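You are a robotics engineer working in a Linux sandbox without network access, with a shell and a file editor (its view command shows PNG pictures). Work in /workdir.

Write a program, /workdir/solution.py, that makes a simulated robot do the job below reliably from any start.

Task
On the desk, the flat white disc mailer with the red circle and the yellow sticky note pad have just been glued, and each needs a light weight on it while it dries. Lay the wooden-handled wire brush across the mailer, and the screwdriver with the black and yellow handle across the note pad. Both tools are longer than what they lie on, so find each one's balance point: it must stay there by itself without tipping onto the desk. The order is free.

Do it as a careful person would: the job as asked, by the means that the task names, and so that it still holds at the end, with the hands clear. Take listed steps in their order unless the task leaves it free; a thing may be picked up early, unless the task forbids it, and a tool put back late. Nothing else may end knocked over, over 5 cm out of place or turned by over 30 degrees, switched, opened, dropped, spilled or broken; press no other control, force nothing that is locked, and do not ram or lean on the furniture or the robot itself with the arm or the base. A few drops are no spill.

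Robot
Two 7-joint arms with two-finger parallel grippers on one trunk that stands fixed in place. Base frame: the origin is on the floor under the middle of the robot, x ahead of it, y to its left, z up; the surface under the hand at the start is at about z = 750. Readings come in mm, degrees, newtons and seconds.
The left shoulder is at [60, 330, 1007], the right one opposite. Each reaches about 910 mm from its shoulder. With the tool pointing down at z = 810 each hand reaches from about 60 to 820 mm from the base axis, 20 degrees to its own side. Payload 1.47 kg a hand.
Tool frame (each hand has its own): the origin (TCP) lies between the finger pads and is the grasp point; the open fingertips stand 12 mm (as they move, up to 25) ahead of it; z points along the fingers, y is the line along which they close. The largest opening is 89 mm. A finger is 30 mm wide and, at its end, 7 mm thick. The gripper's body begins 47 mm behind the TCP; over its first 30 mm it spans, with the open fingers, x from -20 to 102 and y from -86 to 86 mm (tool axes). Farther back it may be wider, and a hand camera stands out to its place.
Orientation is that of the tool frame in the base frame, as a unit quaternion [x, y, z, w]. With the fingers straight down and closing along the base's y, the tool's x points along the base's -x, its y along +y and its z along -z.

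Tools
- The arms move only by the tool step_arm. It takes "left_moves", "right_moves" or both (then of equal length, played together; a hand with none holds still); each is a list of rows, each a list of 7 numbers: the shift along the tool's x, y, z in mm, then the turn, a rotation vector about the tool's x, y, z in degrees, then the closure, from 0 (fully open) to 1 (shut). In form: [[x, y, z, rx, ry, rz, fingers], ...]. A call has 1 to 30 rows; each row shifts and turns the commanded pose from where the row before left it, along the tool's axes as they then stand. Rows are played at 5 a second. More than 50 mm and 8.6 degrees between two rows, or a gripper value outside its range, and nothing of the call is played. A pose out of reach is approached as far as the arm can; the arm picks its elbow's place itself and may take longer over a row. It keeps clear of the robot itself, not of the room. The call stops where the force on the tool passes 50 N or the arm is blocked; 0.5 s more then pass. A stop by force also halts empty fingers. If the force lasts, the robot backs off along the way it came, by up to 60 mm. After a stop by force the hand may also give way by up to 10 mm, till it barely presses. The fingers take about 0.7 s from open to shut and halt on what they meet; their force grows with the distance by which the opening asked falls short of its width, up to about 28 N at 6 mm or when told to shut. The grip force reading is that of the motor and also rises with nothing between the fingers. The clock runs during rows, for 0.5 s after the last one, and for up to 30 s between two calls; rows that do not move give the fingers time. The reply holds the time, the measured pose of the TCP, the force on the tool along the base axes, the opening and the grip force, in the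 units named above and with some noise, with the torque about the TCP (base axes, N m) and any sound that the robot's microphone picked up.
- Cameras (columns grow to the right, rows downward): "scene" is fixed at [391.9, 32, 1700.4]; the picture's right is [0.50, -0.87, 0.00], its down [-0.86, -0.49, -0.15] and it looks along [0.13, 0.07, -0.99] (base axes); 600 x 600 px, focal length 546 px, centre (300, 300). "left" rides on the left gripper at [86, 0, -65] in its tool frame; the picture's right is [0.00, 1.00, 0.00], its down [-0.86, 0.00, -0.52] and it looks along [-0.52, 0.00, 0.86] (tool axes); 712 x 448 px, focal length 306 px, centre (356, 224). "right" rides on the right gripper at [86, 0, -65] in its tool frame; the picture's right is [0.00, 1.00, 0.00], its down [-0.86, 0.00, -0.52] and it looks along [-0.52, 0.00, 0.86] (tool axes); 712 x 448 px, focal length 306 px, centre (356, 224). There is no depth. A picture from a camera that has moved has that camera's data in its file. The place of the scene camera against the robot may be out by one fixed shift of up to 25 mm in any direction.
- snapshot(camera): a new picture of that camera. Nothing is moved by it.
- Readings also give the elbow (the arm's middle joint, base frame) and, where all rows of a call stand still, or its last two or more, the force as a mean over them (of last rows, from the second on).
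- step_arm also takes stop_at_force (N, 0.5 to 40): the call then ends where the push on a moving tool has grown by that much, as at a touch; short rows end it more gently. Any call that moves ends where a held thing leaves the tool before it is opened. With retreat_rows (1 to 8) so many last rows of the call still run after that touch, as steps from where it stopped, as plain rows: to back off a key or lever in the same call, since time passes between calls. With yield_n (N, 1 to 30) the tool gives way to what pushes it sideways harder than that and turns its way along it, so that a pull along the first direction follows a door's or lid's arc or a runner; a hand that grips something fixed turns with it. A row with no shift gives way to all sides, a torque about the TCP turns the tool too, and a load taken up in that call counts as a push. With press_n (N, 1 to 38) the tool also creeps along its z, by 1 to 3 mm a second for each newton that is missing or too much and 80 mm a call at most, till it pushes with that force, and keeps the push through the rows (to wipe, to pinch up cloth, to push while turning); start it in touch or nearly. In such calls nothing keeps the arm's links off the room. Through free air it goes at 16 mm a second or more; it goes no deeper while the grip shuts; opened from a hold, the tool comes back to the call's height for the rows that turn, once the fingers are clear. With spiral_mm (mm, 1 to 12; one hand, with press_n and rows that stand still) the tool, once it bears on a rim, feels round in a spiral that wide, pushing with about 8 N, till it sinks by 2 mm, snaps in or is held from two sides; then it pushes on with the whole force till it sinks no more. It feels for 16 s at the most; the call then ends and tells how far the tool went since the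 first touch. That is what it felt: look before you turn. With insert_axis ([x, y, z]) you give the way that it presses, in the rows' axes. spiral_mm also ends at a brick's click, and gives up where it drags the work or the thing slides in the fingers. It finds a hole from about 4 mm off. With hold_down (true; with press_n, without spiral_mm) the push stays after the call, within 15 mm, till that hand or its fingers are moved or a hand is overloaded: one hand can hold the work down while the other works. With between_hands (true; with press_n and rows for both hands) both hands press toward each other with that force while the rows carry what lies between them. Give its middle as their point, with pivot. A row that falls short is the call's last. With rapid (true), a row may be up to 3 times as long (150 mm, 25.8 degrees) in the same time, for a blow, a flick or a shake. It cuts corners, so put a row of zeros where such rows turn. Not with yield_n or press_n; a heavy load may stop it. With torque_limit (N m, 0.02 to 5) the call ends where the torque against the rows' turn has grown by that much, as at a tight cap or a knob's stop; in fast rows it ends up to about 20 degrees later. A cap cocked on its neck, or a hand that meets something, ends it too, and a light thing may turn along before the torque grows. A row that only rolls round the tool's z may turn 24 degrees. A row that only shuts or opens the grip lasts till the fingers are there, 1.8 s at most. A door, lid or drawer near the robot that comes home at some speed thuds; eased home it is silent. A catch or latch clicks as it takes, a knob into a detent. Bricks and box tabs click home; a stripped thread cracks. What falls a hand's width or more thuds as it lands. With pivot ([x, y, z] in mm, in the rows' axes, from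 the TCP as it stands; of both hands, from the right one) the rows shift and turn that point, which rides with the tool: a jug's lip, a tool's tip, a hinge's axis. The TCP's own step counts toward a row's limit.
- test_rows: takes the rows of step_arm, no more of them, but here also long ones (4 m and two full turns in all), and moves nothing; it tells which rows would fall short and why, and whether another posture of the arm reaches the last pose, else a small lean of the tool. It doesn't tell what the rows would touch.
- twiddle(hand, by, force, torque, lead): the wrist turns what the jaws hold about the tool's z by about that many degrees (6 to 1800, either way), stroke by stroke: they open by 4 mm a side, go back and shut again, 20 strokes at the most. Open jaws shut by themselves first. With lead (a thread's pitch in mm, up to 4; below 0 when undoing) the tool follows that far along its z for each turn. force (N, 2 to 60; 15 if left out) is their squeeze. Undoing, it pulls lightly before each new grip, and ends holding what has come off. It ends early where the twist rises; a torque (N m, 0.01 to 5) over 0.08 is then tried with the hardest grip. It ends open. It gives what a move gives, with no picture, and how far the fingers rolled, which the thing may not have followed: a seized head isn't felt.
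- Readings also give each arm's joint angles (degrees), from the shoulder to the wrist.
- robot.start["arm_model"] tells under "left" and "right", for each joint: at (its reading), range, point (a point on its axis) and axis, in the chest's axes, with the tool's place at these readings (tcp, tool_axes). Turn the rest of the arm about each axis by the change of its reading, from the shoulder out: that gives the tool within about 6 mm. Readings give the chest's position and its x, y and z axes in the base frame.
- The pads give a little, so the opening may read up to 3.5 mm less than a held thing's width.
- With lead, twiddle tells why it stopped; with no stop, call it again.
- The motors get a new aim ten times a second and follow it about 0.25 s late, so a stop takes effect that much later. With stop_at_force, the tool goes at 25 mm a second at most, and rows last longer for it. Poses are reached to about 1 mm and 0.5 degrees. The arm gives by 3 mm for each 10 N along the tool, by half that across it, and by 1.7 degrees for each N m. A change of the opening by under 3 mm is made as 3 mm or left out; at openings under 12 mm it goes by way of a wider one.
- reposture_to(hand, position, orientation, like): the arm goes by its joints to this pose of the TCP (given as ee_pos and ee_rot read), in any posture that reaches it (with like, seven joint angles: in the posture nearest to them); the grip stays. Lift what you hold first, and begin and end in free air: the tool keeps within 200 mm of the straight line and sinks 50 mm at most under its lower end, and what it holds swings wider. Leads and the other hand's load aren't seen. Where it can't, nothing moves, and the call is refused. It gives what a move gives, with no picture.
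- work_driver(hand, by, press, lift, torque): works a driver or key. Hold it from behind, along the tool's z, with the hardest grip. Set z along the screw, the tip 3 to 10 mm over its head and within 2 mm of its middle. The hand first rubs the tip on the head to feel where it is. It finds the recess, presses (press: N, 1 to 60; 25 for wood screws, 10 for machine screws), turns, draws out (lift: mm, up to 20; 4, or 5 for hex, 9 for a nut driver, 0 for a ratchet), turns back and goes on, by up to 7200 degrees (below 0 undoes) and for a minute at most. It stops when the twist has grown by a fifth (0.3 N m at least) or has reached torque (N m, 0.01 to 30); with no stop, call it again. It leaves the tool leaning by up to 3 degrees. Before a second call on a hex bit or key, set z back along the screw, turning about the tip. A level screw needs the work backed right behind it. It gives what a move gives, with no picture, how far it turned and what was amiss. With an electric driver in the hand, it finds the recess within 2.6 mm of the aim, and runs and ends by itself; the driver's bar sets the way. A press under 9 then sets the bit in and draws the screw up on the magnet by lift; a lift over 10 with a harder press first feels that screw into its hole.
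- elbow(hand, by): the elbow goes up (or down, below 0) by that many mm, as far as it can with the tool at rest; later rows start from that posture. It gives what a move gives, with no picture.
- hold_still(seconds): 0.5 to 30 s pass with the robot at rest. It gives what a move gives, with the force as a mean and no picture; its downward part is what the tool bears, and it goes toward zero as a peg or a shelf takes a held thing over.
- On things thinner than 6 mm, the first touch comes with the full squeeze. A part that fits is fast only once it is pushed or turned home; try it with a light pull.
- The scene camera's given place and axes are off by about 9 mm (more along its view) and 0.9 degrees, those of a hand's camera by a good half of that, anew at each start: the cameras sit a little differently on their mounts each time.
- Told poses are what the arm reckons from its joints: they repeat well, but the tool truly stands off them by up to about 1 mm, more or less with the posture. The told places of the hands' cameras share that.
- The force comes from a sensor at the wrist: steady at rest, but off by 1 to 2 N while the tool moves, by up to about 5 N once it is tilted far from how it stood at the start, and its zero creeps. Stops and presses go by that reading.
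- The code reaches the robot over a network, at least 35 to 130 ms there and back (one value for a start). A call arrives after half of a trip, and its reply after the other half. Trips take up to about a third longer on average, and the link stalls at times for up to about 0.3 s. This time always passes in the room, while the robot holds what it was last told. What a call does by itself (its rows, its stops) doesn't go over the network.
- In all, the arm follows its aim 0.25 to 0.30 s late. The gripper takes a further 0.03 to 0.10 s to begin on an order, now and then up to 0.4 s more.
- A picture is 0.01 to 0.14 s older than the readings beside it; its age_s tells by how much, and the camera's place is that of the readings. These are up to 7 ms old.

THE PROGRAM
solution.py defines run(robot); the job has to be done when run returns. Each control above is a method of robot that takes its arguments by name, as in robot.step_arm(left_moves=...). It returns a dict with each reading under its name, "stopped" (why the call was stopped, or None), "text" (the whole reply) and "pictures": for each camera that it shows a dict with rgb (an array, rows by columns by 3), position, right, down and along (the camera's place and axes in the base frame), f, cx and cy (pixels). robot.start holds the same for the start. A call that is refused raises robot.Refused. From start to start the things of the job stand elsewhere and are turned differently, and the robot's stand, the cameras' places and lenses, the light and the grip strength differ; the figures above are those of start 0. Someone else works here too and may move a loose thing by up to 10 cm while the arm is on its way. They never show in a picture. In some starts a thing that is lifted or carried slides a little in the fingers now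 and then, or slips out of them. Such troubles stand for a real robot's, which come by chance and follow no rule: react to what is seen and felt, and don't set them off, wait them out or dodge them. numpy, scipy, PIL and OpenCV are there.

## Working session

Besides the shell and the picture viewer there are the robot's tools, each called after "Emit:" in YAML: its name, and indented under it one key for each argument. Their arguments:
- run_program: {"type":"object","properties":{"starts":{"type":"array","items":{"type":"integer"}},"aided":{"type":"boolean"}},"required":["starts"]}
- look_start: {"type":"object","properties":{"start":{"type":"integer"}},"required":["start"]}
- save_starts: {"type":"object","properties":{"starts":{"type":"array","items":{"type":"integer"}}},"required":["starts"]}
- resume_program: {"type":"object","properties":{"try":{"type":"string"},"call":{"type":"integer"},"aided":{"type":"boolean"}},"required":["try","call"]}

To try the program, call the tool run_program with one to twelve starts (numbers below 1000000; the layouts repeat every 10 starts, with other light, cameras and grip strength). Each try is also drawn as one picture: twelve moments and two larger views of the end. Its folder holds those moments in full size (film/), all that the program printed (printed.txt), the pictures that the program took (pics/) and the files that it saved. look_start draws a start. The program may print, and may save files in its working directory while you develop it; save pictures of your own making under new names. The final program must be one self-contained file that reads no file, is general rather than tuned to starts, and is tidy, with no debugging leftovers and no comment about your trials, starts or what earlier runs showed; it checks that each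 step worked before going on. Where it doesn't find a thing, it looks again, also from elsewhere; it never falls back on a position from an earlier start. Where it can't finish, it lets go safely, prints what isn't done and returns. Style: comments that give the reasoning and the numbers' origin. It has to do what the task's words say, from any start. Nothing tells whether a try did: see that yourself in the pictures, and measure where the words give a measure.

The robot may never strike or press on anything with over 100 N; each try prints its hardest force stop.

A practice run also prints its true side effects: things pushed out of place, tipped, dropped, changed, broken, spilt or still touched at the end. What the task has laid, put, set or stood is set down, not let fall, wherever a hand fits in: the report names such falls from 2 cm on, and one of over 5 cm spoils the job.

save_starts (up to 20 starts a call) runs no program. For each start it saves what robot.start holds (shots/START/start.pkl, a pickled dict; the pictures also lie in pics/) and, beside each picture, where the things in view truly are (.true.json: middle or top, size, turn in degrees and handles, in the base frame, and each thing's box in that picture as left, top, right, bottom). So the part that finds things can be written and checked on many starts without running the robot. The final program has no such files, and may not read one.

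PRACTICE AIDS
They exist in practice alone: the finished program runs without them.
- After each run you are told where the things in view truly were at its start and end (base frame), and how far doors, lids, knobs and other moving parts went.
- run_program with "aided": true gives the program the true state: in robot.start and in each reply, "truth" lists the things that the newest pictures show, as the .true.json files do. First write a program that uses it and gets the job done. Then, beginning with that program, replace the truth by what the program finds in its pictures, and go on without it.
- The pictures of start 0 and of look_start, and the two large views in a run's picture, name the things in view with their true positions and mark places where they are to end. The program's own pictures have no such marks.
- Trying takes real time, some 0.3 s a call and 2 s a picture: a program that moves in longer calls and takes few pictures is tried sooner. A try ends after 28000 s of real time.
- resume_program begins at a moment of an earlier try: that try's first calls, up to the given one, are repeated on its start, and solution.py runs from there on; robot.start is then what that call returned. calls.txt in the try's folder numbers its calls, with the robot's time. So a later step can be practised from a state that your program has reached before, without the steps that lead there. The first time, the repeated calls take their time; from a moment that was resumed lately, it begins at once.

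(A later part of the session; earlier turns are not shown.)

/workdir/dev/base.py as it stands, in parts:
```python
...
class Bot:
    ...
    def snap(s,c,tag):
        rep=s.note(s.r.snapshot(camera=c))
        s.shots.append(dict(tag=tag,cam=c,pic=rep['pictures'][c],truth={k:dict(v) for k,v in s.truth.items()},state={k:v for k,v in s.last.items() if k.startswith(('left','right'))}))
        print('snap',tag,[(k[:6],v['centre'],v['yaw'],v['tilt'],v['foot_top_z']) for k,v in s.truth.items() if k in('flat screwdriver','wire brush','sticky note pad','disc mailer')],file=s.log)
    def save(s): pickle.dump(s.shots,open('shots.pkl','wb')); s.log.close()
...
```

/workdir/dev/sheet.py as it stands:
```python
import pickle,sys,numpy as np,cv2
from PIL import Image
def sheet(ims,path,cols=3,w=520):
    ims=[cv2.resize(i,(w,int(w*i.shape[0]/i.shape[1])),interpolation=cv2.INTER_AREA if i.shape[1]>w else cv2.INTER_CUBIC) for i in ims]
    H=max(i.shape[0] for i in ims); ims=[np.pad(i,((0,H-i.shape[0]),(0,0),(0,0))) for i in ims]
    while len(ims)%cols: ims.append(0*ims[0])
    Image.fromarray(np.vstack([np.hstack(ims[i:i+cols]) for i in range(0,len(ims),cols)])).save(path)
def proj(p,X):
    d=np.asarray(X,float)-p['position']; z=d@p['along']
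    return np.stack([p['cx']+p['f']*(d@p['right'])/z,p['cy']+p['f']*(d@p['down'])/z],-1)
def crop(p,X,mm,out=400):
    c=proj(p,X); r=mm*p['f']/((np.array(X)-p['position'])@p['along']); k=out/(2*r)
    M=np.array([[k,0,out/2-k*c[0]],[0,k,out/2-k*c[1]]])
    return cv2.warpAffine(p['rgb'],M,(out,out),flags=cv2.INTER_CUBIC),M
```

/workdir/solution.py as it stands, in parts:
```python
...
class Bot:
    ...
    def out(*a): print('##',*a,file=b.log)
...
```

```bash
cd /workdir; grep -E '^##|elbow' runs/004_start7/log.txt
```

```text
go elbow t 13.3  [460.8, -187.4, 880.6] F [-0.1, 0.2, 0.0] M [-0.04, -0.01, -0.01] w 88.8 0.0 [64, -3, -44, 134, -3, 47, -122]
## probe 28 [443.8, -210.3, 780.2] [0.0, -0.1, 0.4]
## probe 14 [453.0, -198.4, 780.1] [-0.1, 0.1, 0.3]
## probe 7 [457.5, -193.9, 780.2] [-0.1, 0.0, 0.4]
## probe 0 [460.3, -187.8, 780.1] [-0.1, 0.0, 0.2]
## probe -7 [465.3, -181.7, 780.0] [0.0, 0.1, 0.3]
## probe -14 [470.4, -176.4, 786.9] [-0.1, -0.3, 0.4]
## probe -21 [473.4, -171.2, 789.9] [0.0, -0.2, 0.5]
## probe -28 [477.6, -165.1, 793.8] [0.2, -0.1, 0.3]
## probe -35 [481.8, -160.3, 794.6] [0.2, -0.2, 0.2]
## weigh [-0.2  0.  -1. ] [-0.02  0.01 -0.01] 33.2
## placed -35 12 z 785.1 [-0.2, 0.2, 0.2] -> [35.2 11.5 18. ] 771.0 771.0 0.0 tilt 0 [756.0, 787.0]
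## weigh [-0.1  0.2 -0.7] [0.008 0.056 0.01 ] 33.2
## placed -25 12 z 785.3 [0.0, -0.1, -0.3] -> [24.6 12.3 18. ] 771.0 771.0 1.0 tilt 0 [756.0, 787.0]
## weigh [ 0.1 -0.1 -1.1] [-0.006  0.008 -0.01 ] 33.2
## placed -45 12 z 784.9 [-0.2, -0.4, 0.3] -> [45.  10.1 18. ] 771.0 771.0 0.0 tilt 0 [756.0, 787.0]
## weigh [ 0.4  0.7 -3.5] [ 0.074  0.068 -0.04 ] 33.2
## placed -35 4 z 785.8 [0.0, -0.4, 0.1] -> [34.3  3.9 18. ] 771.0 771.0 0.0 tilt 0 [756.0, 787.0]
## weigh [ 0.3 -0.5 -7.1] [ 0.205  0.075 -0.01 ] 33.2
## placed -35 20 z 785.2 [0.0, 0.0, 0.3] -> [33.9 19.7 18. ] 771.0 771.0 0.0 tilt 0 [756.0, 787.0]
## weigh [ 0.   0.1 -1. ] [ 0.013  0.034 -0.02 ] 33.2
## placed -15 12 z 784.5 [0.0, -0.3, 0.3] -> [15.4 11.2 18. ] 771.0 771.0 0.0 tilt 0 [756.0, 787.0]
## weigh [ 0.1  0.2 -1. ] [0.04  0.029 0.   ] 33.6
## placed -55 12 z 785.9 [0.1, -0.2, 0.3] -> [63.8 14.2  8. ] 761.0 782.0 3.0 tilt 20 [710.0, 813.0]
## weigh [ 0.1  0.  -1.2] [-0.008 -0.005 -0.01 ] 33.2
## placed -35 -4 z 794.3 [0.1, -0.3, -0.5] -> [33.2 -3.1 18. ] 771.0 771.0 1.0 tilt 1 [756.0, 787.0]
## weigh [-0.2 -1.4 -8.2] [ 0.224  0.133 -0.01 ] 33.6
## placed -5 12 z 791.6 [0.3, -0.3, 0.4] -> [ 7.7 17.2 18. ] 771.0 771.0 6.0 tilt 0 [756.0, 787.0]
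## weigh [ 0.1  0.1 -0.7] [ 0.031  0.028 -0.01 ] 33.6
## placed -65 12 z 784.9 [0.0, 0.1, 0.4] -> [ -12.4    7.2 -738. ] 15.0 15.0 61.0 tilt 0 [0.0, 31.0]
```

```bash
cd /workdir
cat > dev/calib.py <<'EOF'
import sys; sys.path.insert(0,'/workdir/dev')
from sheet import *
from scipy.spatial.transform import Rotation as Rot
from scipy.optimize import least_squares
def fix(s,x):
    p=dict(s['pic']); R=Rot.from_quat(s['state'][s['cam']+'_ee_rot']).as_matrix()
    Q=R@Rot.from_rotvec(x[3:6],degrees=True).as_matrix()@R.T
    p['position']=p['position']+R@x[:3]
    for k in('right','down','along'): p[k]=Q@p[k]
    p['cx']-=.5; p['cy']-=.5
    return p
def rays(p,uv):
    uv=np.asarray(uv,float)
    return p['along']+((uv[...,:1]-p['cx'])*p['right']+(uv[...,1:]-p['cy'])*p['down'])/p['f']
def onz(p,uv,z):
    r=rays(p,uv); return p['position']+r*(z-p['position'][2])/r[...,2:]
def calib(S,cam):
    S=[s for s in S if s['cam']==cam and s['tag']!='park'][:16]; sift=cv2.SIFT_create(2500,contrastThreshold=.02); F=[]
    for s in S:
        p=fix(s,np.zeros(6)); c=p['position']; k=.8
        g=np.stack(np.meshgrid(np.arange(-400,400)*k+c[0],np.arange(-400,400)*k+c[1]),-1); X=np.dstack([g,np.full(g.shape[:2],750)])
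        uv=proj(p,X).astype(np.float32); uv[(X-c)@p['along']<20]=-9
        im=cv2.remap(cv2.cvtColor(p['rgb'],cv2.COLOR_RGB2GRAY),uv[...,0],uv[...,1],cv2.INTER_LINEAR)
        kp,d=sift.detectAndCompute(im,None); q=(np.array([a.pt for a in kp])-400)*k+c[:2]
        F.append((q,proj(p,np.c_[q,np.full(len(q),750)]),d))
    M=[]
    for i in range(len(S)):
        for j in range(i):
            if np.linalg.norm(S[i]['pic']['position']-S[j]['pic']['position'])<40: continue
            m=[(a.queryIdx,a.trainIdx) for a,b in cv2.BFMatcher().knnMatch(F[i][2],F[j][2],k=2) if a.distance<.75*b.distance and np.linalg.norm(F[i][0][a.queryIdx]-F[j][0][a.trainIdx])<25]
            if len(m)>5: m=np.array(m); M.append((i,j,F[i][1][m[:,0]],F[j][1][m[:,1]]))
    def res(x):
        P=[fix(s,x) for s in S]; r=[]
        for i,j,a,b in M:
            ra,rb=rays(P[i],a),rays(P[j],b); n=np.cross(P[i]['position']-P[j]['position'],ra); n/=np.linalg.norm(n,axis=1)[:,None]
            r.append((n*rb).sum(1)/np.linalg.norm(rb,axis=1)*306)
        return np.concatenate(r+[x[:3]/10,x[3:]])
    x=least_squares(res,np.zeros(6),loss='soft_l1',x_scale=[5,5,5,.5,.5,.5]).x
    o=least_squares(res,x,loss='cauchy',f_scale=.4,x_scale=[5,5,5,.5,.5,.5])
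    return o.x,np.median(abs(o.fun)),len(o.fun)
if __name__=='__main__':
    for r in sys.argv[1:]:
        S=pickle.load(open(r+'/shots.pkl','rb')); out={}
        for cam in('left','right'):
            if sum(s['cam']==cam for s in S)>4:
                x,e,n=calib(S,cam); out[cam]=x; print(r,cam,np.round(x,2),round(e,2),n)
        pickle.dump(out,open(r.replace('runs/','dev/cal_')+'.pkl','wb'))
EOF
python3 dev/calib.py runs/003_start3 runs/003_start7 runs/003_start8 runs/004_start7
```

```text
runs/003_start3 left [-3.31  1.48  6.02  0.6   0.24  0.  ] 0.57 760
runs/003_start3 right [  0.67 -19.53   2.49   0.23  -0.05  -0.11] 0.72 358
runs/003_start7 left [ 0.29 38.16 -4.52  0.11  0.3   0.13] 0.24 1485
runs/003_start7 right [-0.37 -7.19 -3.48 -0.25  0.02  0.  ] 0.38 642
runs/003_start8 left [  0.48 -14.61  -2.96   0.05   0.35   0.18] 0.24 978
runs/003_start8 right [  9.76 -41.73  -4.77   0.47  -0.    -0.59] 1.06 280
runs/004_start7 right [ 3.54 -6.15 -5.62 -0.07  0.33  0.71] 0.39 3071
```

```bash
cd /workdir; python3 - <<'EOF'
import re
s=open('dev/calib.py').read()
s=s.replace("<25]","<25 and np.linalg.norm(F[i][1][a.queryIdx]-F[j][1][a.trainIdx])>12]")
a=s.index("            ra,rb="); b=s.index("        return np.concatenate")
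s=s[:a]+"            r.append((onz(P[i],a,750)-onz(P[j],b,750))[:,:2].ravel())\n"+s[b:]
s=s.replace("x=least_squares(res,np.zeros(6),loss='soft_l1',","x=least_squares(res,np.zeros(6),loss='cauchy',f_scale=1.5,")
open('dev/calib.py','w').write(s)
EOF
python3 dev/calib.py runs/003_start3 runs/003_start7 runs/003_start8 runs/004_start7
python3 - <<'EOF'
import sys; sys.path.insert(0,'/workdir/dev')
from calib import *
def rect(p,c,ex,ey,xr,yr,k):
    gx,gy=np.meshgrid(np.arange(xr[0],xr[1],1/k),np.arange(yr[1],yr[0],-1/k))
    uv=proj(p,c+gx[...,None]*ex+gy[...,None]*ey).astype(np.float32)
    im=cv2.remap(p['rgb'],uv[...,0],uv[...,1],cv2.INTER_CUBIC); im=(255*(im/255)**.7).astype(np.uint8)
    for x in range(xr[0],xr[1],10):
        for y in range(yr[0],yr[1],10): cv2.circle(im,(int((x-xr[0])*k),int((yr[1]-y)*k)),1,(0,255,255),-1)
        if x%20==0: cv2.putText(im,str(x),(int((x-xr[0])*k)-10,12),0,.4,(0,255,0))
    return im
S=pickle.load(open('/workdir/runs/003_start7/shots.pkl','rb')); C=pickle.load(open('/workdir/dev/cal_003_start7.pkl','rb')); C['right']=pickle.load(open('/workdir/dev/cal_004_start7.pkl','rb'))['right']
ims=[]
for i,n,z in ((3,'flat screwdriver',765.5),(15,'wire brush',785)):
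    s=S[i]; p=fix(s,C[s['cam']]); t=s['truth'][n]; U=Rot.from_euler('z',t['yaw'],degrees=True).as_matrix()
    ims.append(rect(p,np.array([*t['centre'][:2],z]),U[:,0],U[:,1],(-140,140),(-20,25),5))
s=S[26]; p=fix(s,C['left']); t=s['truth']['wire brush']
ims.append(rect(p,np.array([*t['centre'][:2],762])+12*U[:,1],U[:,0],U[:,2],(-140,140),(-10,60),5))
Image.fromarray(np.vstack(ims)).save('/tmp/a.png')
EOF
```

```text
runs/003_start3 left [12.28 -9.52 17.24  1.25 -0.52 -0.09] 1.18 1500
runs/003_start3 right [21.83  4.58 12.56  2.23 -0.79  2.76] 2.08 696
runs/003_start7 left [ 1.34  9.17 12.05  0.36 -0.29  0.2 ] 0.3 2924
runs/003_start7 right [ 17.38 -11.38   8.04   1.2   -1.16   2.32] 1.44 1244
runs/003_start8 left [-5.100e-01 -2.017e+02  1.440e+01  3.600e-01 -2.590e+00  4.000e-02] 0.69 1936
runs/003_start8 right [  17.76 -308.19   -4.36    1.22   -1.2    -1.85] 2.37 526
runs/004_start7 right [ 8.88  3.19  3.59  1.81 -0.13  2.62] 2.23 5838
```

View /tmp/a.png

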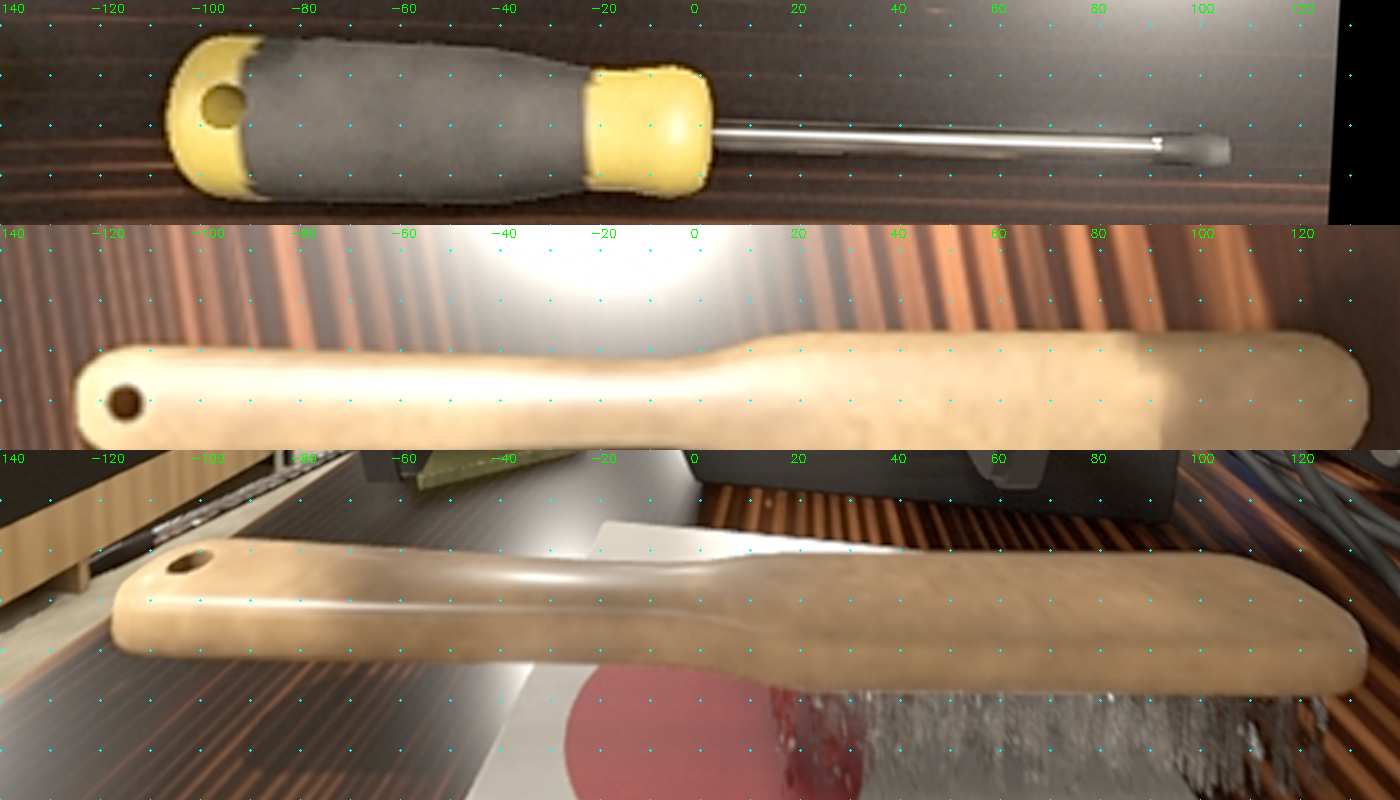

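```bash
cd /workdir
python3 - <<'EOF'
import sys; sys.path.insert(0,'/workdir/dev')
from calib import *
ims=[]
for n,i in ((7,0),(3,1),(8,0),(7,4),(8,12),(8,9)):
    s=pickle.load(open(f'/workdir/runs/003_start{n}/shots.pkl','rb'))[i]; p=fix(s,np.zeros(6)); h=s['cam']
    R=Rot.from_quat(s['state'][h+'_ee_rot']).as_matrix(); t=np.array(s['state'][h+'_ee_pos']); w=s['state'][h+'_grip_width']
    print(np.round(R.T@(p['position']-t),1),np.round(R.T@p['along'],3),w)
    im=(255*(p['rgb']/255)**.55).astype(np.uint8); k=2
    im=cv2.resize(im,None,fx=k,fy=k,interpolation=cv2.INTER_CUBIC)
    tip=np.interp(w,[0,33,67,89],[24,23,18,12])
    for sg in(-1,1):
        for x in(-15,15):
            for y in (0,7):
                for z in (0,-20): cv2.circle(im,tuple(int(a) for a in k*(proj(p,t+R@[x,sg*(w/2+y),tip+z])+.5)),2,(255,0,0) if z==0 else (0,255,255),-1)
    ims.append(im[240*k:,60*k:652*k])
sheet(ims,'/tmp/a.png',2,800)
EOF
```

```text
[ 85.6   0.8 -65.4] [-0.518  0.001  0.856] 88.8
[ 85.1  -0.2 -64.9] [-0.518 -0.     0.855] 88.9
[ 87.5  -0.8 -66.1] [-0.516 -0.002  0.856] 88.9
[ 85.4   0.7 -64.5] [-0.516 -0.     0.857] 66.8
[ 87.7  -0.  -65.5] [-0.516  0.     0.857] 66.4
[ 87.6  -1.3 -64.5] [-0.518  0.     0.855] 33.7
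```

View /tmp/a.png

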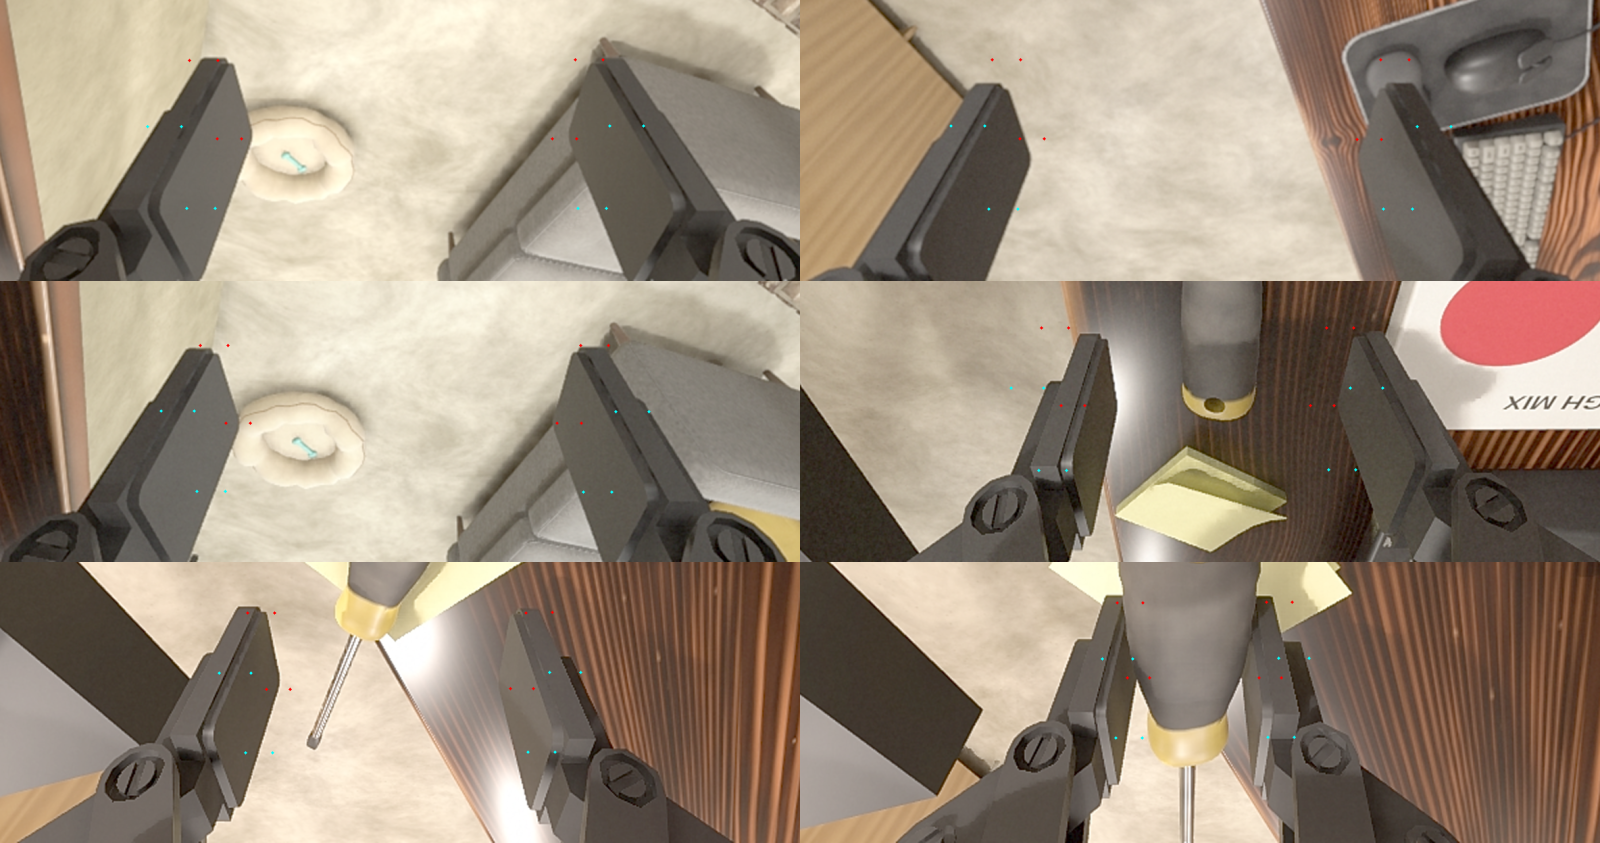

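```bash
cd /workdir; cat > dev/data.py <<'EOF'
import pickle,json,glob,os,numpy as np
NAMES={'screwdriver':'flat screwdriver','pad':'sticky note pad','brush':'wire brush','mailer':'disc mailer'}
def starts(ids=None):
    for d in sorted(glob.glob('/workdir/shots/*'),key=lambda d:int(os.path.basename(d))):
        i=int(os.path.basename(d))
        if ids is not None and i not in ids: continue
        s=pickle.load(open(d+'/start.pkl','rb')); T={}
        for c in('scene','left','right'):
            for t in json.load(open(f'{d}/pics/000_{c}.true.json'))['things']: T[t['name']]=t
        for c in('scene','left','right'):
            yield dict(id=f'{i}{c[0]}',tag='start',cam=c,pic=s['pictures'][c],truth=T,state=s)
def runs(pat):
    for d in sorted(glob.glob(f'/workdir/runs/{pat}/shots.pkl')):
        for i,s in enumerate(pickle.load(open(d,'rb'))):
            s['run']=d.split('/')[-2]; s['id']=s['run']+f':{i}'; yield s
EOF
python3 - <<'EOF'
import sys; sys.path.insert(0,'/workdir/dev')
from calib import *; from data import *
P={'paper':('pad',[[0,0,3],[15,10,3],[-15,10,3]]),'white':('mailer',[[-25,0,6],[0,50,6],[0,-55,6]]),'red':('mailer',[[25,0,6]]),'yellow':('screwdriver',[[-10,0,5]]),'black':('screwdriver',[[-55,0,10]]),'wood':('brush',[[40,0,18],[80,0,18],[110,0,18]])}
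for c,(n,pts) in P.items():
  for cams in (('scene',),('left','right')):
    V=[]
    for s in list(starts())+[s for s in runs('00[34]*') if s['tag'][:4] in('look','near','chec','surv','pads')]:
        if s['cam'] not in cams or NAMES[n] not in s['truth']: continue
        t=s['truth'][NAMES[n]]; X=np.array(t['centre'])+Rot.from_euler('z',t['yaw'],degrees=True).apply(pts); im=s['pic']['rgb']
        for u,v in proj(s['pic'],X).astype(int):
            if 2<u<im.shape[1]-2 and 2<v<(im.shape[0]-2 if s['cam']=='scene' else 270): V.append(im[v-1:v+2,u-1:u+2].mean((0,1)))
    V=np.array(V); L=np.log(V+10); q=[3,10,25,50,75,90,97]
    print(c,cams[0],len(V),'G',np.percentile(V[:,1],q).astype(int),'R/G',np.percentile(L[:,0]-L[:,1],q).round(2),'G/B',np.percentile(L[:,1]-L[:,2],q).round(2))
EOF
```

```text
paper scene 69 G [197 200 213 232 244 248 252] R/G [-0.01  0.    0.03  0.06  0.08  0.09  0.1 ] G/B [0.21 0.32 0.35 0.38 0.44 0.46 0.47]
paper left 101 G [ 82 224 236 250 254 254 255] R/G [-0.05 -0.04 -0.    0.    0.01  0.06  0.12] G/B [0.01 0.02 0.11 0.15 0.19 0.3  0.46]
white scene 69 G [107 117 138 165 224 246 249] R/G [-0.01  0.02  0.06  0.08  0.1   0.12  0.14] G/B [0.03 0.04 0.08 0.1  0.12 0.14 0.16]
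white left 86 G [122 155 176 205 240 254 254] R/G [-0.02 -0.01  0.    0.04  0.08  0.11  0.14] G/B [-0.01 -0.    0.02  0.07  0.11  0.12  0.17]
red scene 23 G [22 26 32 46 67 82 95] R/G [0.73 0.97 1.07 1.17 1.23 1.25 1.28] G/B [-0.03 -0.02  0.    0.01  0.03  0.04  0.06]
red left 36 G [ 33  34  39  44  62  88 175] R/G [0.19 0.96 1.15 1.21 1.23 1.25 1.28] G/B [-0.06 -0.04 -0.02 -0.    0.01  0.04  0.27]
yellow scene 23 G [ 27  46  76  92 175 196 220] R/G [0.08 0.11 0.16 0.2  0.22 0.25 0.33] G/B [0.1  0.12 0.32 0.63 0.71 0.79 0.84]
yellow left 43 G [ 19  90 150 181 233 252 254] R/G [-0.02 -0.    0.05  0.18  0.22  0.24  0.28] G/B [0.21 0.29 0.5  0.69 0.83 0.86 0.87]
black scene 23 G [23 25 34 48 67 77 86] R/G [0.07 0.09 0.1  0.11 0.13 0.15 0.19] G/B [0.09 0.1  0.11 0.13 0.16 0.17 0.18]
black left 44 G [ 41  45  55  76  88 115 123] R/G [0.03 0.06 0.07 0.1  0.12 0.13 0.15] G/B [0.06 0.08 0.1  0.12 0.13 0.14 0.15]
wood scene 69 G [  8  66  87 115 140 163 172] R/G [0.22 0.25 0.26 0.28 0.31 0.35 0.41] G/B [0.24 0.33 0.36 0.38 0.4  0.43 0.44]
wood left 44 G [ 72  76  94 132 162 208 217] R/G [0.09 0.14 0.21 0.26 0.29 0.31 0.31] G/B [0.24 0.27 0.33 0.37 0.4  0.42 0.43]
```

```bash
cd /workdir; cat > dev/vis.py <<'EOF'
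from collections import namedtuple

import cv2
import numpy as np
from scipy.spatial.transform import Rotation

DESK = 750.0


def rot_z(degrees):
    c, s = np.cos(np.radians(degrees)), np.sin(np.radians(degrees))
    return np.array([[c, -s, 0], [s, c, 0], [0, 0, 1]])


def wrap(degrees, period=360):
    return (degrees + period / 2) % period - period / 2


def box(xs, ys, zs):
    return np.array([(x, y, z) for x in xs for y in ys for z in zs], float)


def lathe(profile, height):
    a = np.radians(np.arange(0, 360, 20))
    return np.array([(x, r * np.cos(t), height + 0.93 * r * np.sin(t)) for x, r in profile for t in a])


def slab(profile):
    return np.array([(x, side * (w - inset), z) for x, w in profile for side in (-1, 1)
                     for inset, z in ((2, 26), (0, 28), (0, 37), (3, 40))], float)


def disc(x, radius, z):
    a = np.radians(np.arange(0, 360, 15))
    return np.c_[x + radius * np.cos(a), radius * np.sin(a), np.full(len(a), z)]


Part = namedtuple("Part", "colour points")
SCREWDRIVER = [
    Part("yellow", lathe([(-107, 4), (-105.5, 8), (-103, 12), (-99, 15), (-94, 16.5), (-89, 16.5)], 15.5)),
    Part("black", lathe([(-89, 16.5), (-45, 16), (-35, 14.5), (-22, 12.5)], 15.5)),
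    Part("yellow", lathe([(-22, 12.5), (-5, 13), (0, 11.5), (3, 7)], 15.5)),
    Part(None, lathe([(3, 3), (107, 3)], 15.5))]
BRUSH = [
    Part("wood", slab([(-133, 4), (-129, 9), (-122, 11.5), (-60, 10.5), (-8, 9)])),
    Part("wood", slab([(-8, 9), (15, 14.5), (22, 15), (119, 15), (128, 11.5), (133, 5)]))]
MAILER = [Part("white", box((-75, 75), (-75, 75), (0, 12))), Part("red", disc(25, 33, 12))]
CURL = [(-4, 6), (-14, 7.5), (-23, 11), (-30, 15.5), (-35, 20)]
PAD = [Part("paper", box((-38, 38), (-38, 38), (0, 6)))] + [
    Part("paper", np.array([(x, y, z) for x in (-38, 38) for y, z in pair], float))
    for pair in zip(CURL, CURL[1:])]

COLOURS = {  # log(red/green) from, to; log(green/blue) from, to; green from, to
    "paper": (-0.08, 0.11, 0.30, 0.75, 45, 999),
    "white": (-0.06, 0.16, -0.05, 0.19, 80, 999),
    "red": (0.45, 2.0, -0.12, 0.12, 5, 999),
    "yellow": (0.10, 0.30, 0.58, 1.5, 45, 999),
    "black": (-0.03, 0.18, 0.0, 0.2, 10, 130),
    "wood": (0.20, 0.37, 0.26, 0.48, 60, 999)}


def ramp(x, zero, one):
    return np.clip((x - zero) / (one - zero), 0, 1)


class View:
    def __init__(self, picture, shift=0.0):
        self.position = np.asarray(picture["position"], float) + shift
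        self.axes = np.array([picture[k] for k in ("right", "down", "along")], float)
        self.f = picture["f"]
        self.centre = np.array([picture["cx"], picture["cy"]]) - 0.5
        self.rgb = cv2.GaussianBlur(np.float32(picture["rgb"]), (0, 0), 0.8)
        self.log = np.log(self.rgb + 10)
        self.open = np.ones(self.rgb.shape[:2], np.float32)
        self.maps = {}

    def project(self, points):
        local = (points - self.position) @ self.axes.T
        return self.centre + self.f * local[..., :2] / np.maximum(local[..., 2:], 5)

    def hull(self, points):
        pixels = np.float32(self.project(points))
        order = cv2.convexHull(pixels, returnPoints=False)[:, 0]
        return points[order], pixels[order]

    def mask(self, solids, margin=0):
        mask = np.zeros(self.open.shape, np.uint8)
        for points in solids:
            cv2.fillConvexPoly(mask, np.int32(np.round(self.hull(points)[1])), 1)
        return grown(mask, margin)

    def hide(self, solids, margin=6):
        self.open[self.mask(solids, margin) > 0] = 0

    def likeness(self, colour):
        if colour not in self.maps:
            a0, a1, b0, b1, g0, g1 = COLOURS[colour]
            red, green, blue = np.moveaxis(self.log, 2, 0)
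            washed = ramp(self.rgb[..., 1], 190, 245)
            a0, b0 = a0 - washed * 0.15, b0 - washed * (0.3 if colour == "paper" else 0.15)
            a, b = red - green, green - blue
            self.maps[colour] = np.float32(
                ramp(a, a0 - 0.08, a0) * ramp(a, a1 + 0.08, a1) * ramp(b, b0 - 0.1, b0) * ramp(b, b1 + 0.1, b1)
                * ramp(self.rgb[..., 1], 0.6 * g0, g0) * ramp(self.rgb[..., 1], 1.3 * g1, g1))
        return self.maps[colour]


def grown(mask, radius):
    size = 2 * int(round(radius)) + 1
    return cv2.dilate(mask, cv2.getStructuringElement(cv2.MORPH_ELLIPSE, (size, size)))


def sample(image, pixels):
    return cv2.remap(image, np.float32(pixels), None, cv2.INTER_LINEAR)


class Thing:
    def __init__(self, shape, position, yaw, score=0.0):
        self.shape, self.position, self.yaw, self.score = shape, np.array(position, float), yaw, score

    def at(self, local):
        return self.position + np.asarray(local, float) @ rot_z(self.yaw).T

    def parts(self):
        return [Part(colour, self.at(points)) for colour, points in self.shape]

    def solids(self):
        return [part.points for part in self.parts()]


def outline(view, parts, spacing=3.0):
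    """Points on the silhouette, their outward normals in the picture, and their colours."""
    hulls = [view.hull(part.points) for part in parts]
    points, normals, colours = [], [], []
    for i, (part, (corners, pixels)) in enumerate(zip(parts, hulls)):
        if part.colour is None or len(corners) < 3:
            continue
        others = [] if part.colour == "red" else [h[1] for j, h in enumerate(hulls) if j != i]
        sides = np.roll(corners, -1, 0) - corners
        flat = np.roll(pixels, -1, 0) - pixels
        lengths = np.linalg.norm(flat, axis=1) + 1e-9
        ends = np.cumsum(lengths)
        step = spacing * view.f / np.linalg.norm(corners.mean(0) - view.position)
        along = np.arange(step / 2, ends[-1], max(step, ends[-1] / 300))
        k = np.searchsorted(ends, along)
        spots = corners[k] + sides[k] * (1 - (ends[k] - along) / lengths[k])[:, None]
        outward = np.c_[flat[k, 1], -flat[k, 0]] / lengths[k, None]
        for spot, normal, beside in zip(spots, outward, view.project(spots) + outward):
            if all(cv2.pointPolygonTest(h, tuple(map(float, beside)), False) < 0 for h in others):
                points.append(spot)
                normals.append(normal)
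                colours.append(part.colour)
    return np.array(points), np.array(normals), np.array(colours)


class Edges:
    REACH, STEP = 40, 0.5

    def __init__(self, view, parts):
        self.view = view
        self.points, self.normals, colours = outline(view, parts)
        self.pixels = view.project(self.points)
        offsets = np.arange(-self.REACH, self.REACH + self.STEP, self.STEP)
        across = self.normals[:, None]
        line = self.pixels[:, None] + offsets[:, None] * across
        tangent = across[..., ::-1] * (1, -1)
        step = sample(view.log, line - 1.2 * across) - sample(view.log, line + 1.2 * across)
        slant = sample(view.log, line - 1.2 * tangent) - sample(view.log, line + 1.2 * tangent)
        strength = np.maximum(np.linalg.norm(step, axis=2) - np.linalg.norm(slant, axis=2), 0)
        plain = np.linalg.norm(sample(view.rgb, line - across) - sample(view.rgb, line + across), axis=2) + 1
        peak = plain / cv2.dilate(plain, np.ones((1, 9)))
        self.evidence = strength / (strength + 0.25) * peak ** 2
        for colour in set(colours):
            rows = colours == colour
            inner, outer = (sample(view.likeness(colour), line[rows] + d * across[rows]) for d in (-2.5, 2.5))
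            self.evidence[rows] *= (0.4 + 0.6 * inner) * (1 - 0.4 * outer)
        self.seen = sample(view.open, line - 3 * across) * sample(view.open, line + 3 * across) > 0.99
        self.evidence[~self.seen] = 0.2

    def lookup(self, table, moved):
        offset = ((self.view.project(moved) - self.pixels) * self.normals).sum(-1)
        index = np.clip(np.round((offset + self.REACH) / self.STEP).astype(int), 0, table.shape[1] - 1)
        return table[np.arange(len(self.points)), index]


def grid(*reaches):
    return np.stack(np.meshgrid(*[np.linspace(-r, r, 9) for r in reaches]), -1).reshape(-1, len(reaches))


def refine(views, thing, reaches=(6, 2.5, 0.8)):
    radius = np.abs(np.vstack([p.points for p in thing.shape if p.colour])[:, :2]).max()
    for reach in reaches:
        steps = grid(reach, reach, np.degrees(reach / radius))
        turns = Rotation.from_euler("z", steps[:, 2:], degrees=True).as_matrix()
        shifts = steps * (1, 1, 0)
        total = 0
        for view in views:
            edges = Edges(view, thing.parts())
            moved = (edges.points - thing.position) @ turns.transpose(0, 2, 1) + (thing.position + shifts)[:, None]
            total = total + edges.lookup(edges.evidence, moved).mean(1)
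        best = np.argmax(total - 1e-6 * np.abs(steps).sum(1))
        thing = Thing(thing.shape, thing.position + shifts[best], wrap(thing.yaw + steps[best, 2]))
    thing.info = [agreement(view, thing) for view in views]
    thing.score = np.mean([i[0] for i in thing.info])
    return thing


def agreement(view, thing):
    parts = thing.parts()
    edges = Edges(view, parts)
    seen = edges.lookup(edges.seen, edges.points)
    near = cv2.dilate(edges.evidence, np.ones((1, 3)))
    support = (edges.lookup(near, edges.points) * seen).sum() / max(seen.sum(), 0.4 * len(seen))
    shares, covered = [], view.open == 0
    for colour in reversed(list(dict.fromkeys(p.colour for p in parts if p.colour))):
        area = (view.mask([p.points for p in parts if p.colour == colour]) > 0) & ~covered
        covered = covered | area
        if area.sum() > 20:
            shares.append(view.likeness(colour)[area].mean())
    return support * (np.mean(shares) if shares else 0), support, np.round(shares, 2), seen.mean()


def candidates(view, shape, floor, low, high, count=3, cell=3.0):
    parts = [p for p in shape if p.colour]
    height = floor + np.vstack([p.points for p in parts])[:, 2].mean()
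    half = int(max(np.linalg.norm(p.points[:, :2], axis=1).max() for p in parts) / cell) + 6
    xs, ys = (np.arange(a - half * cell, b + half * cell, cell) for a, b in zip(low, high))
    pixels = view.project(np.stack([*np.meshgrid(xs, ys), np.full((len(ys), len(xs)), height)], -1))
    colours = list(dict.fromkeys(p.colour for p in parts))
    plans = {c: sample((view.likeness(c) - 0.4) * view.open, pixels) for c in colours}
    yaws = np.arange(0, 90 if shape is PAD else 360, 6)
    scores = np.zeros((len(yaws), len(ys), len(xs)), np.float32)
    for score, yaw in zip(scores, yaws):
        labels = np.zeros((2 * half + 1, 2 * half + 1), np.uint8)
        for colour, points in parts:
            corners = np.int32(np.round((points @ rot_z(yaw).T)[:, :2] / cell + half))
            cv2.fillConvexPoly(labels, cv2.convexHull(corners), colours.index(colour) + 1)
        for i, colour in enumerate(colours):
            inside = np.float32(labels == i + 1)
            ring = grown(inside, 4) - inside
            kernel = inside / inside.sum() - ring / ring.sum()
            score += (0.4 if colour == "black" else 1) * cv2.filter2D(plans[colour], -1, kernel, borderType=cv2.BORDER_CONSTANT)
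    scores = scores[:, half:-half, half:-half]
    best = scores.max(0)
    for _ in range(count):
        row, column = np.unravel_index(best.argmax(), best.shape)
        yield Thing(shape, (xs[column + half], ys[row + half], floor), float(yaws[scores[:, row, column].argmax()]))
        cv2.circle(best, (int(column), int(row)), int(40 / cell), -9, -1)


def turned_twins(thing):
    middle = (-52, 0, 0) if thing.shape is SCREWDRIVER else (0, 0, 0)
    turns = (0, 90, 180, 270) if thing.shape is PAD else (0,) if thing.shape is MAILER else (0, 180)
    return [Thing(thing.shape, thing.at(middle) - rot_z(thing.yaw + t) @ middle, thing.yaw + t) for t in turns]


def find(view, shape, low, high, floor=DESK):
    fits = [refine([view], twin) for rough in candidates(view, shape, floor, low, high) for twin in turned_twins(rough)]
    return sorted(fits, key=lambda fit: -fit.score)
EOF
cat > dev/t_scene.py <<'EOF'
import sys,time; sys.path.insert(0,'/workdir/dev')
from vis import *; from data import *
SH={'screwdriver':SCREWDRIVER,'pad':PAD,'brush':BRUSH,'mailer':MAILER}
t0=time.process_time();n=0
for s in starts():
    if s['cam']!='scene': continue
    v=View(s['pic']); line=s['id'].rjust(4); n+=1
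    for k,sh in SH.items():
        t=s['truth'][NAMES[k]]; F=find(v,sh,(250,-550),(950,330)); f=F[0]
        d=lambda f: np.linalg.norm(f.position[:2]-t['centre'][:2])
        far=[g.score for g in F if np.linalg.norm(g.position-f.position)>115]+[0]; tw=[g.score for g in F if np.linalg.norm(g.position-f.position)<115 and abs(wrap(g.yaw-f.yaw))>45]+[0]
        line+=f' |{k[:3]} {f.score:.2f} tw{tw[0]:.2f} o{far[0]:.2f} d{d(f):3.0f} a{wrap(f.yaw-t["yaw"]):4.0f}'
    print(line)
print((time.process_time()-t0)/n)
EOF
python3 dev/t_scene.py
```

```text
  0s |scr 0.58 tw0.35 o0.06 d 10 a   0 |pad 0.64 tw0.59 o0.13 d  9 a -90 |bru 0.70 tw0.32 o0.00 d 25 a  -0 |mai 0.62 tw0.29 o0.00 d 20 a   0
  1s |scr 0.50 tw0.31 o0.10 d  9 a   1 |pad 0.56 tw0.54 o0.12 d  6 a 179 |bru 0.70 tw0.31 o0.00 d  8 a   1 |mai 0.73 tw0.32 o0.00 d  7 a   0
  2s |scr 0.41 tw0.29 o0.00 d 15 a   0 |pad 0.77 tw0.77 o0.30 d 19 a-180 |bru 0.81 tw0.34 o0.00 d 16 a   1 |mai 0.76 tw0.30 o0.00 d 15 a   0
  3s |scr 0.60 tw0.39 o0.00 d 13 a  -2 |pad 0.48 tw0.44 o0.25 d 16 a  -0 |bru 0.63 tw0.29 o0.00 d 10 a  -0 |mai 0.46 tw0.18 o0.00 d  7 a   0
  4s |scr 0.43 tw0.25 o0.00 d 21 a  -0 |pad 0.79 tw0.77 o0.00 d 14 a -92 |bru 0.78 tw0.34 o0.00 d 24 a  -0 |mai 0.59 tw0.26 o0.00 d 18 a   0
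  5s |scr 0.26 tw0.13 o0.00 d  6 a  -0 |pad 0.86 tw0.86 o0.14 d 13 a  89 |bru 0.69 tw0.29 o0.00 d 10 a  -0 |mai 0.73 tw0.30 o0.00 d 13 a  -0
  6s |scr 0.37 tw0.28 o0.00 d  2 a  -0 |pad 0.73 tw0.64 o0.21 d  5 a  -1 |bru 0.72 tw0.33 o0.00 d 14 a   1 |mai 0.63 tw0.30 o0.00 d  7 a   0
  7s |scr 0.39 tw0.27 o0.09 d 14 a   0 |pad 0.65 tw0.61 o0.06 d 11 a 180 |bru 0.71 tw0.34 o0.00 d 17 a  -1 |mai 0.46 tw0.17 o0.00 d 15 a  -0
  8s |scr 0.50 tw0.31 o0.00 d 10 a   0 |pad 0.74 tw0.56 o0.02 d 25 a   1 |bru 0.78 tw0.35 o0.00 d  9 a   1 |mai 0.62 tw0.28 o0.00 d  9 a   1
  9s |scr 0.49 tw0.34 o0.00 d 11 a  -2 |pad 0.69 tw0.62 o0.30 d  9 a  -2 |bru 0.77 tw0.31 o0.00 d 19 a   1 |mai 0.46 tw0.23 o0.00 d 14 a   0
 10s |scr 0.30 tw0.26 o0.00 d 23 a   1 |pad 0.53 tw0.45 o0.48 d 27 a  -2 |bru 0.74 tw0.34 o0.00 d 11 a  -1 |mai 0.45 tw0.21 o0.00 d 15 a   0
 11s |scr 0.42 tw0.27 o0.09 d 14 a  -0 |pad 0.42 tw0.40 o0.06 d 22 a  90 |bru 0.57 tw0.29 o0.00 d 13 a   0 |mai 0.42 tw0.23 o0.00 d 24 a   0
 12s |scr 0.56 tw0.29 o0.00 d 22 a  -0 |pad 0.73 tw0.72 o0.27 d 15 a  -0 |bru 0.71 tw0.32 o0.00 d 18 a  -1 |mai 0.76 tw0.32 o0.00 d 17 a  -0
 13s |scr 0.65 tw0.42 o0.00 d 22 a   1 |pad 0.80 tw0.79 o0.14 d 21 a -90 |bru 0.73 tw0.32 o0.00 d 17 a   0 |mai 0.70 tw0.30 o0.00 d 16 a   1
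 14s |scr 0.38 tw0.20 o0.00 d 14 a  -1 |pad 0.88 tw0.85 o0.28 d 13 a  89 |bru 0.79 tw0.32 o0.00 d  8 a  -1 |mai 0.77 tw0.31 o0.00 d 10 a  -1
 15s |scr 0.48 tw0.27 o0.00 d 16 a  -0 |pad 0.81 tw0.78 o0.09 d 23 a  90 |bru 0.70 tw0.30 o0.00 d 17 a   1 |mai 0.73 tw0.31 o0.00 d 23 a   1
 16s |scr 0.53 tw0.31 o0.00 d 28 a  -2 |pad 0.58 tw0.58 o0.27 d 25 a 179 |bru 0.57 tw0.28 o0.00 d 46 a  -0 |mai 0.62 tw0.28 o0.00 d 33 a  -1
 17s |scr 0.41 tw0.28 o0.00 d 13 a  -1 |pad 0.83 tw0.79 o0.29 d 14 a   0 |bru 0.76 tw0.33 o0.00 d 10 a  -0 |mai 0.80 tw0.32 o0.00 d 11 a  -0
 18s |scr 0.53 tw0.25 o0.00 d  8 a   0 |pad 0.79 tw0.77 o0.43 d  5 a  91 |bru 0.62 tw0.32 o0.00 d  5 a   0 |mai 0.73 tw0.29 o0.00 d  7 a   0
 19s |scr 0.49 tw0.37 o0.00 d  7 a  -2 |pad 0.44 tw0.41 o0.24 d  7 a 179 |bru 0.77 tw0.31 o0.00 d  6 a   1 |mai 0.47 tw0.24 o0.00 d  4 a   0
4.160851489300001
```

```bash
cd /workdir; cat >> dev/vis.py <<'EOF'


FP = dict(tip=0.0, inner=0.0, thick=6.0, half=15.0)
def fingertip(opening):
    return np.interp(opening, (0, 33, 67, 89), (24, 23, 18, 12))


def fingers(position, rotation, opening):
    tip, parts = fingertip(opening) + FP['tip'], []
    for side in (-1, 1):
        inner = opening / 2 + FP['inner']; h = FP['half']
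        faces = side * np.array([inner, inner + FP['thick']])
        plate = np.vstack([box((-x, x), faces, (tip - z,)) for x, z in ((h - 4, 0), (h - 1.2, 1.2), (h, 4), (h, 44))])
        rib = box((-10, 10), side * np.array([inner + 5, inner + 14]), (tip - 12, tip - 60))
        link = box((-14, 14), side * np.array([inner, inner + 45]), (tip - 38, tip - 70))
        parts += [Part(colour, position + points @ rotation.T)
                  for colour, points in (("black", plate), (None, rib), (None, link))]
    return parts


def mount_error(view, position, rotation, opening):
    error = np.zeros(3)
    for reach in (10, 4, 1.5, 0.5):
        edges = Edges(view, fingers(position - rotation @ error, rotation, opening))
        steps = grid(reach, reach, reach)
        wide = cv2.GaussianBlur(edges.evidence, (0, 1), 0.6 * reach)
        total = edges.lookup(wide, edges.points - (steps @ rotation.T)[:, None]).mean(1)
        error += steps[total.argmax()]
    return error, total.max()
EOF
cat > dev/t_fing.py <<'EOF'
import sys,time; sys.path.insert(0,'/workdir/dev')
from vis import *; from data import *; from sheet import sheet
SH={'screwdriver':SCREWDRIVER,'pad':PAD,'brush':BRUSH,'mailer':MAILER}
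def hand(s):
    h=s['cam']; return np.array(s['state'][h+'_ee_pos']),Rotation.from_quat(s['state'][h+'_ee_rot']).as_matrix(),s['state'][h+'_grip_width']
def draw(im,v,parts,k=1,col=(0,255,255)):
    for u in v.project(outline(v,parts)[0]): cv2.circle(im,tuple(np.int32((u+.5)*k).tolist()),1,col,-1)
def true(s,k):
    t=s['truth'][NAMES[k]]; return Thing(SH[k],(*t['centre'][:2],t['centre'][2]-t['size'][2]//2),t['yaw'])
if __name__=='__main__':
  ims=[];E=[];D={k:[] for k in SH}
  for s in list(starts())+[s for s in runs('00[34]*') if s['tag']=='park']:
    if s['cam']=='scene': continue
    v=View(s['pic']); p,R,w=hand(s); e,sc=mount_error(v,p,R,w)
    v=View(s['pic'],R@e); v.hide([f.points for f in fingers(p,R,w)]); im=(255*(s['pic']['rgb']/255)**.6).astype(np.uint8); draw(im,v,fingers(p,R,w))
    if s['tag']=='park': print(s['id'],s['cam'],e.round(1),round(sc,2)); continue
    E.append([*e,sc])
    for k in SH:
        t=true(s,k); f=refine([v],t,(10,6,2.5,.8))
        if f.info[0][3]>.7 and f.score>.3: D[k].append([*(f.position-t.position)[:2],wrap(f.yaw-t.yaw),f.score]); draw(im,v,f.parts(),col=(0,255,0))
    ims.append(im)
  print(np.mean(E,0).round(2),np.std(E,0).round(2))
  for k in D: print(k,len(D[k]),np.mean(D[k],0).round(2),np.std(D[k],0).round(2))
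  sheet(ims[12:16],'/tmp/a.png',2,712)
EOF
python3 dev/t_fing.py
```

```text
003_start3:0 left [-4.1 -1.2  5.1] 0.33
003_start3:1 right [1.1 1.5 5.9] 0.31
003_start7:0 left [-1.6 -3.8  0.4] 0.41
003_start7:1 right [ 3.6 -9.9 -0.5] 0.34
003_start8:0 left [-1.   2.1  1. ] 0.39
003_start8:1 right [-0.5  4.6 -2.5] 0.36
[-0.03  0.18  1.08  0.29] [4.96 3.53 5.63 0.04]
screwdriver 26 [ 0.6  -1.03 -0.    0.52] [2.64 3.53 0.96 0.07]
pad 24 [ 0.41  0.75 -0.13  0.72] [3.15 2.73 0.47 0.1 ]
brush 29 [-2.67  0.09 -0.19  0.65] [4.1  4.37 0.85 0.12]
mailer 36 [-0.5  -0.05 -0.05  0.65] [4.03 5.23 0.58 0.09]
```

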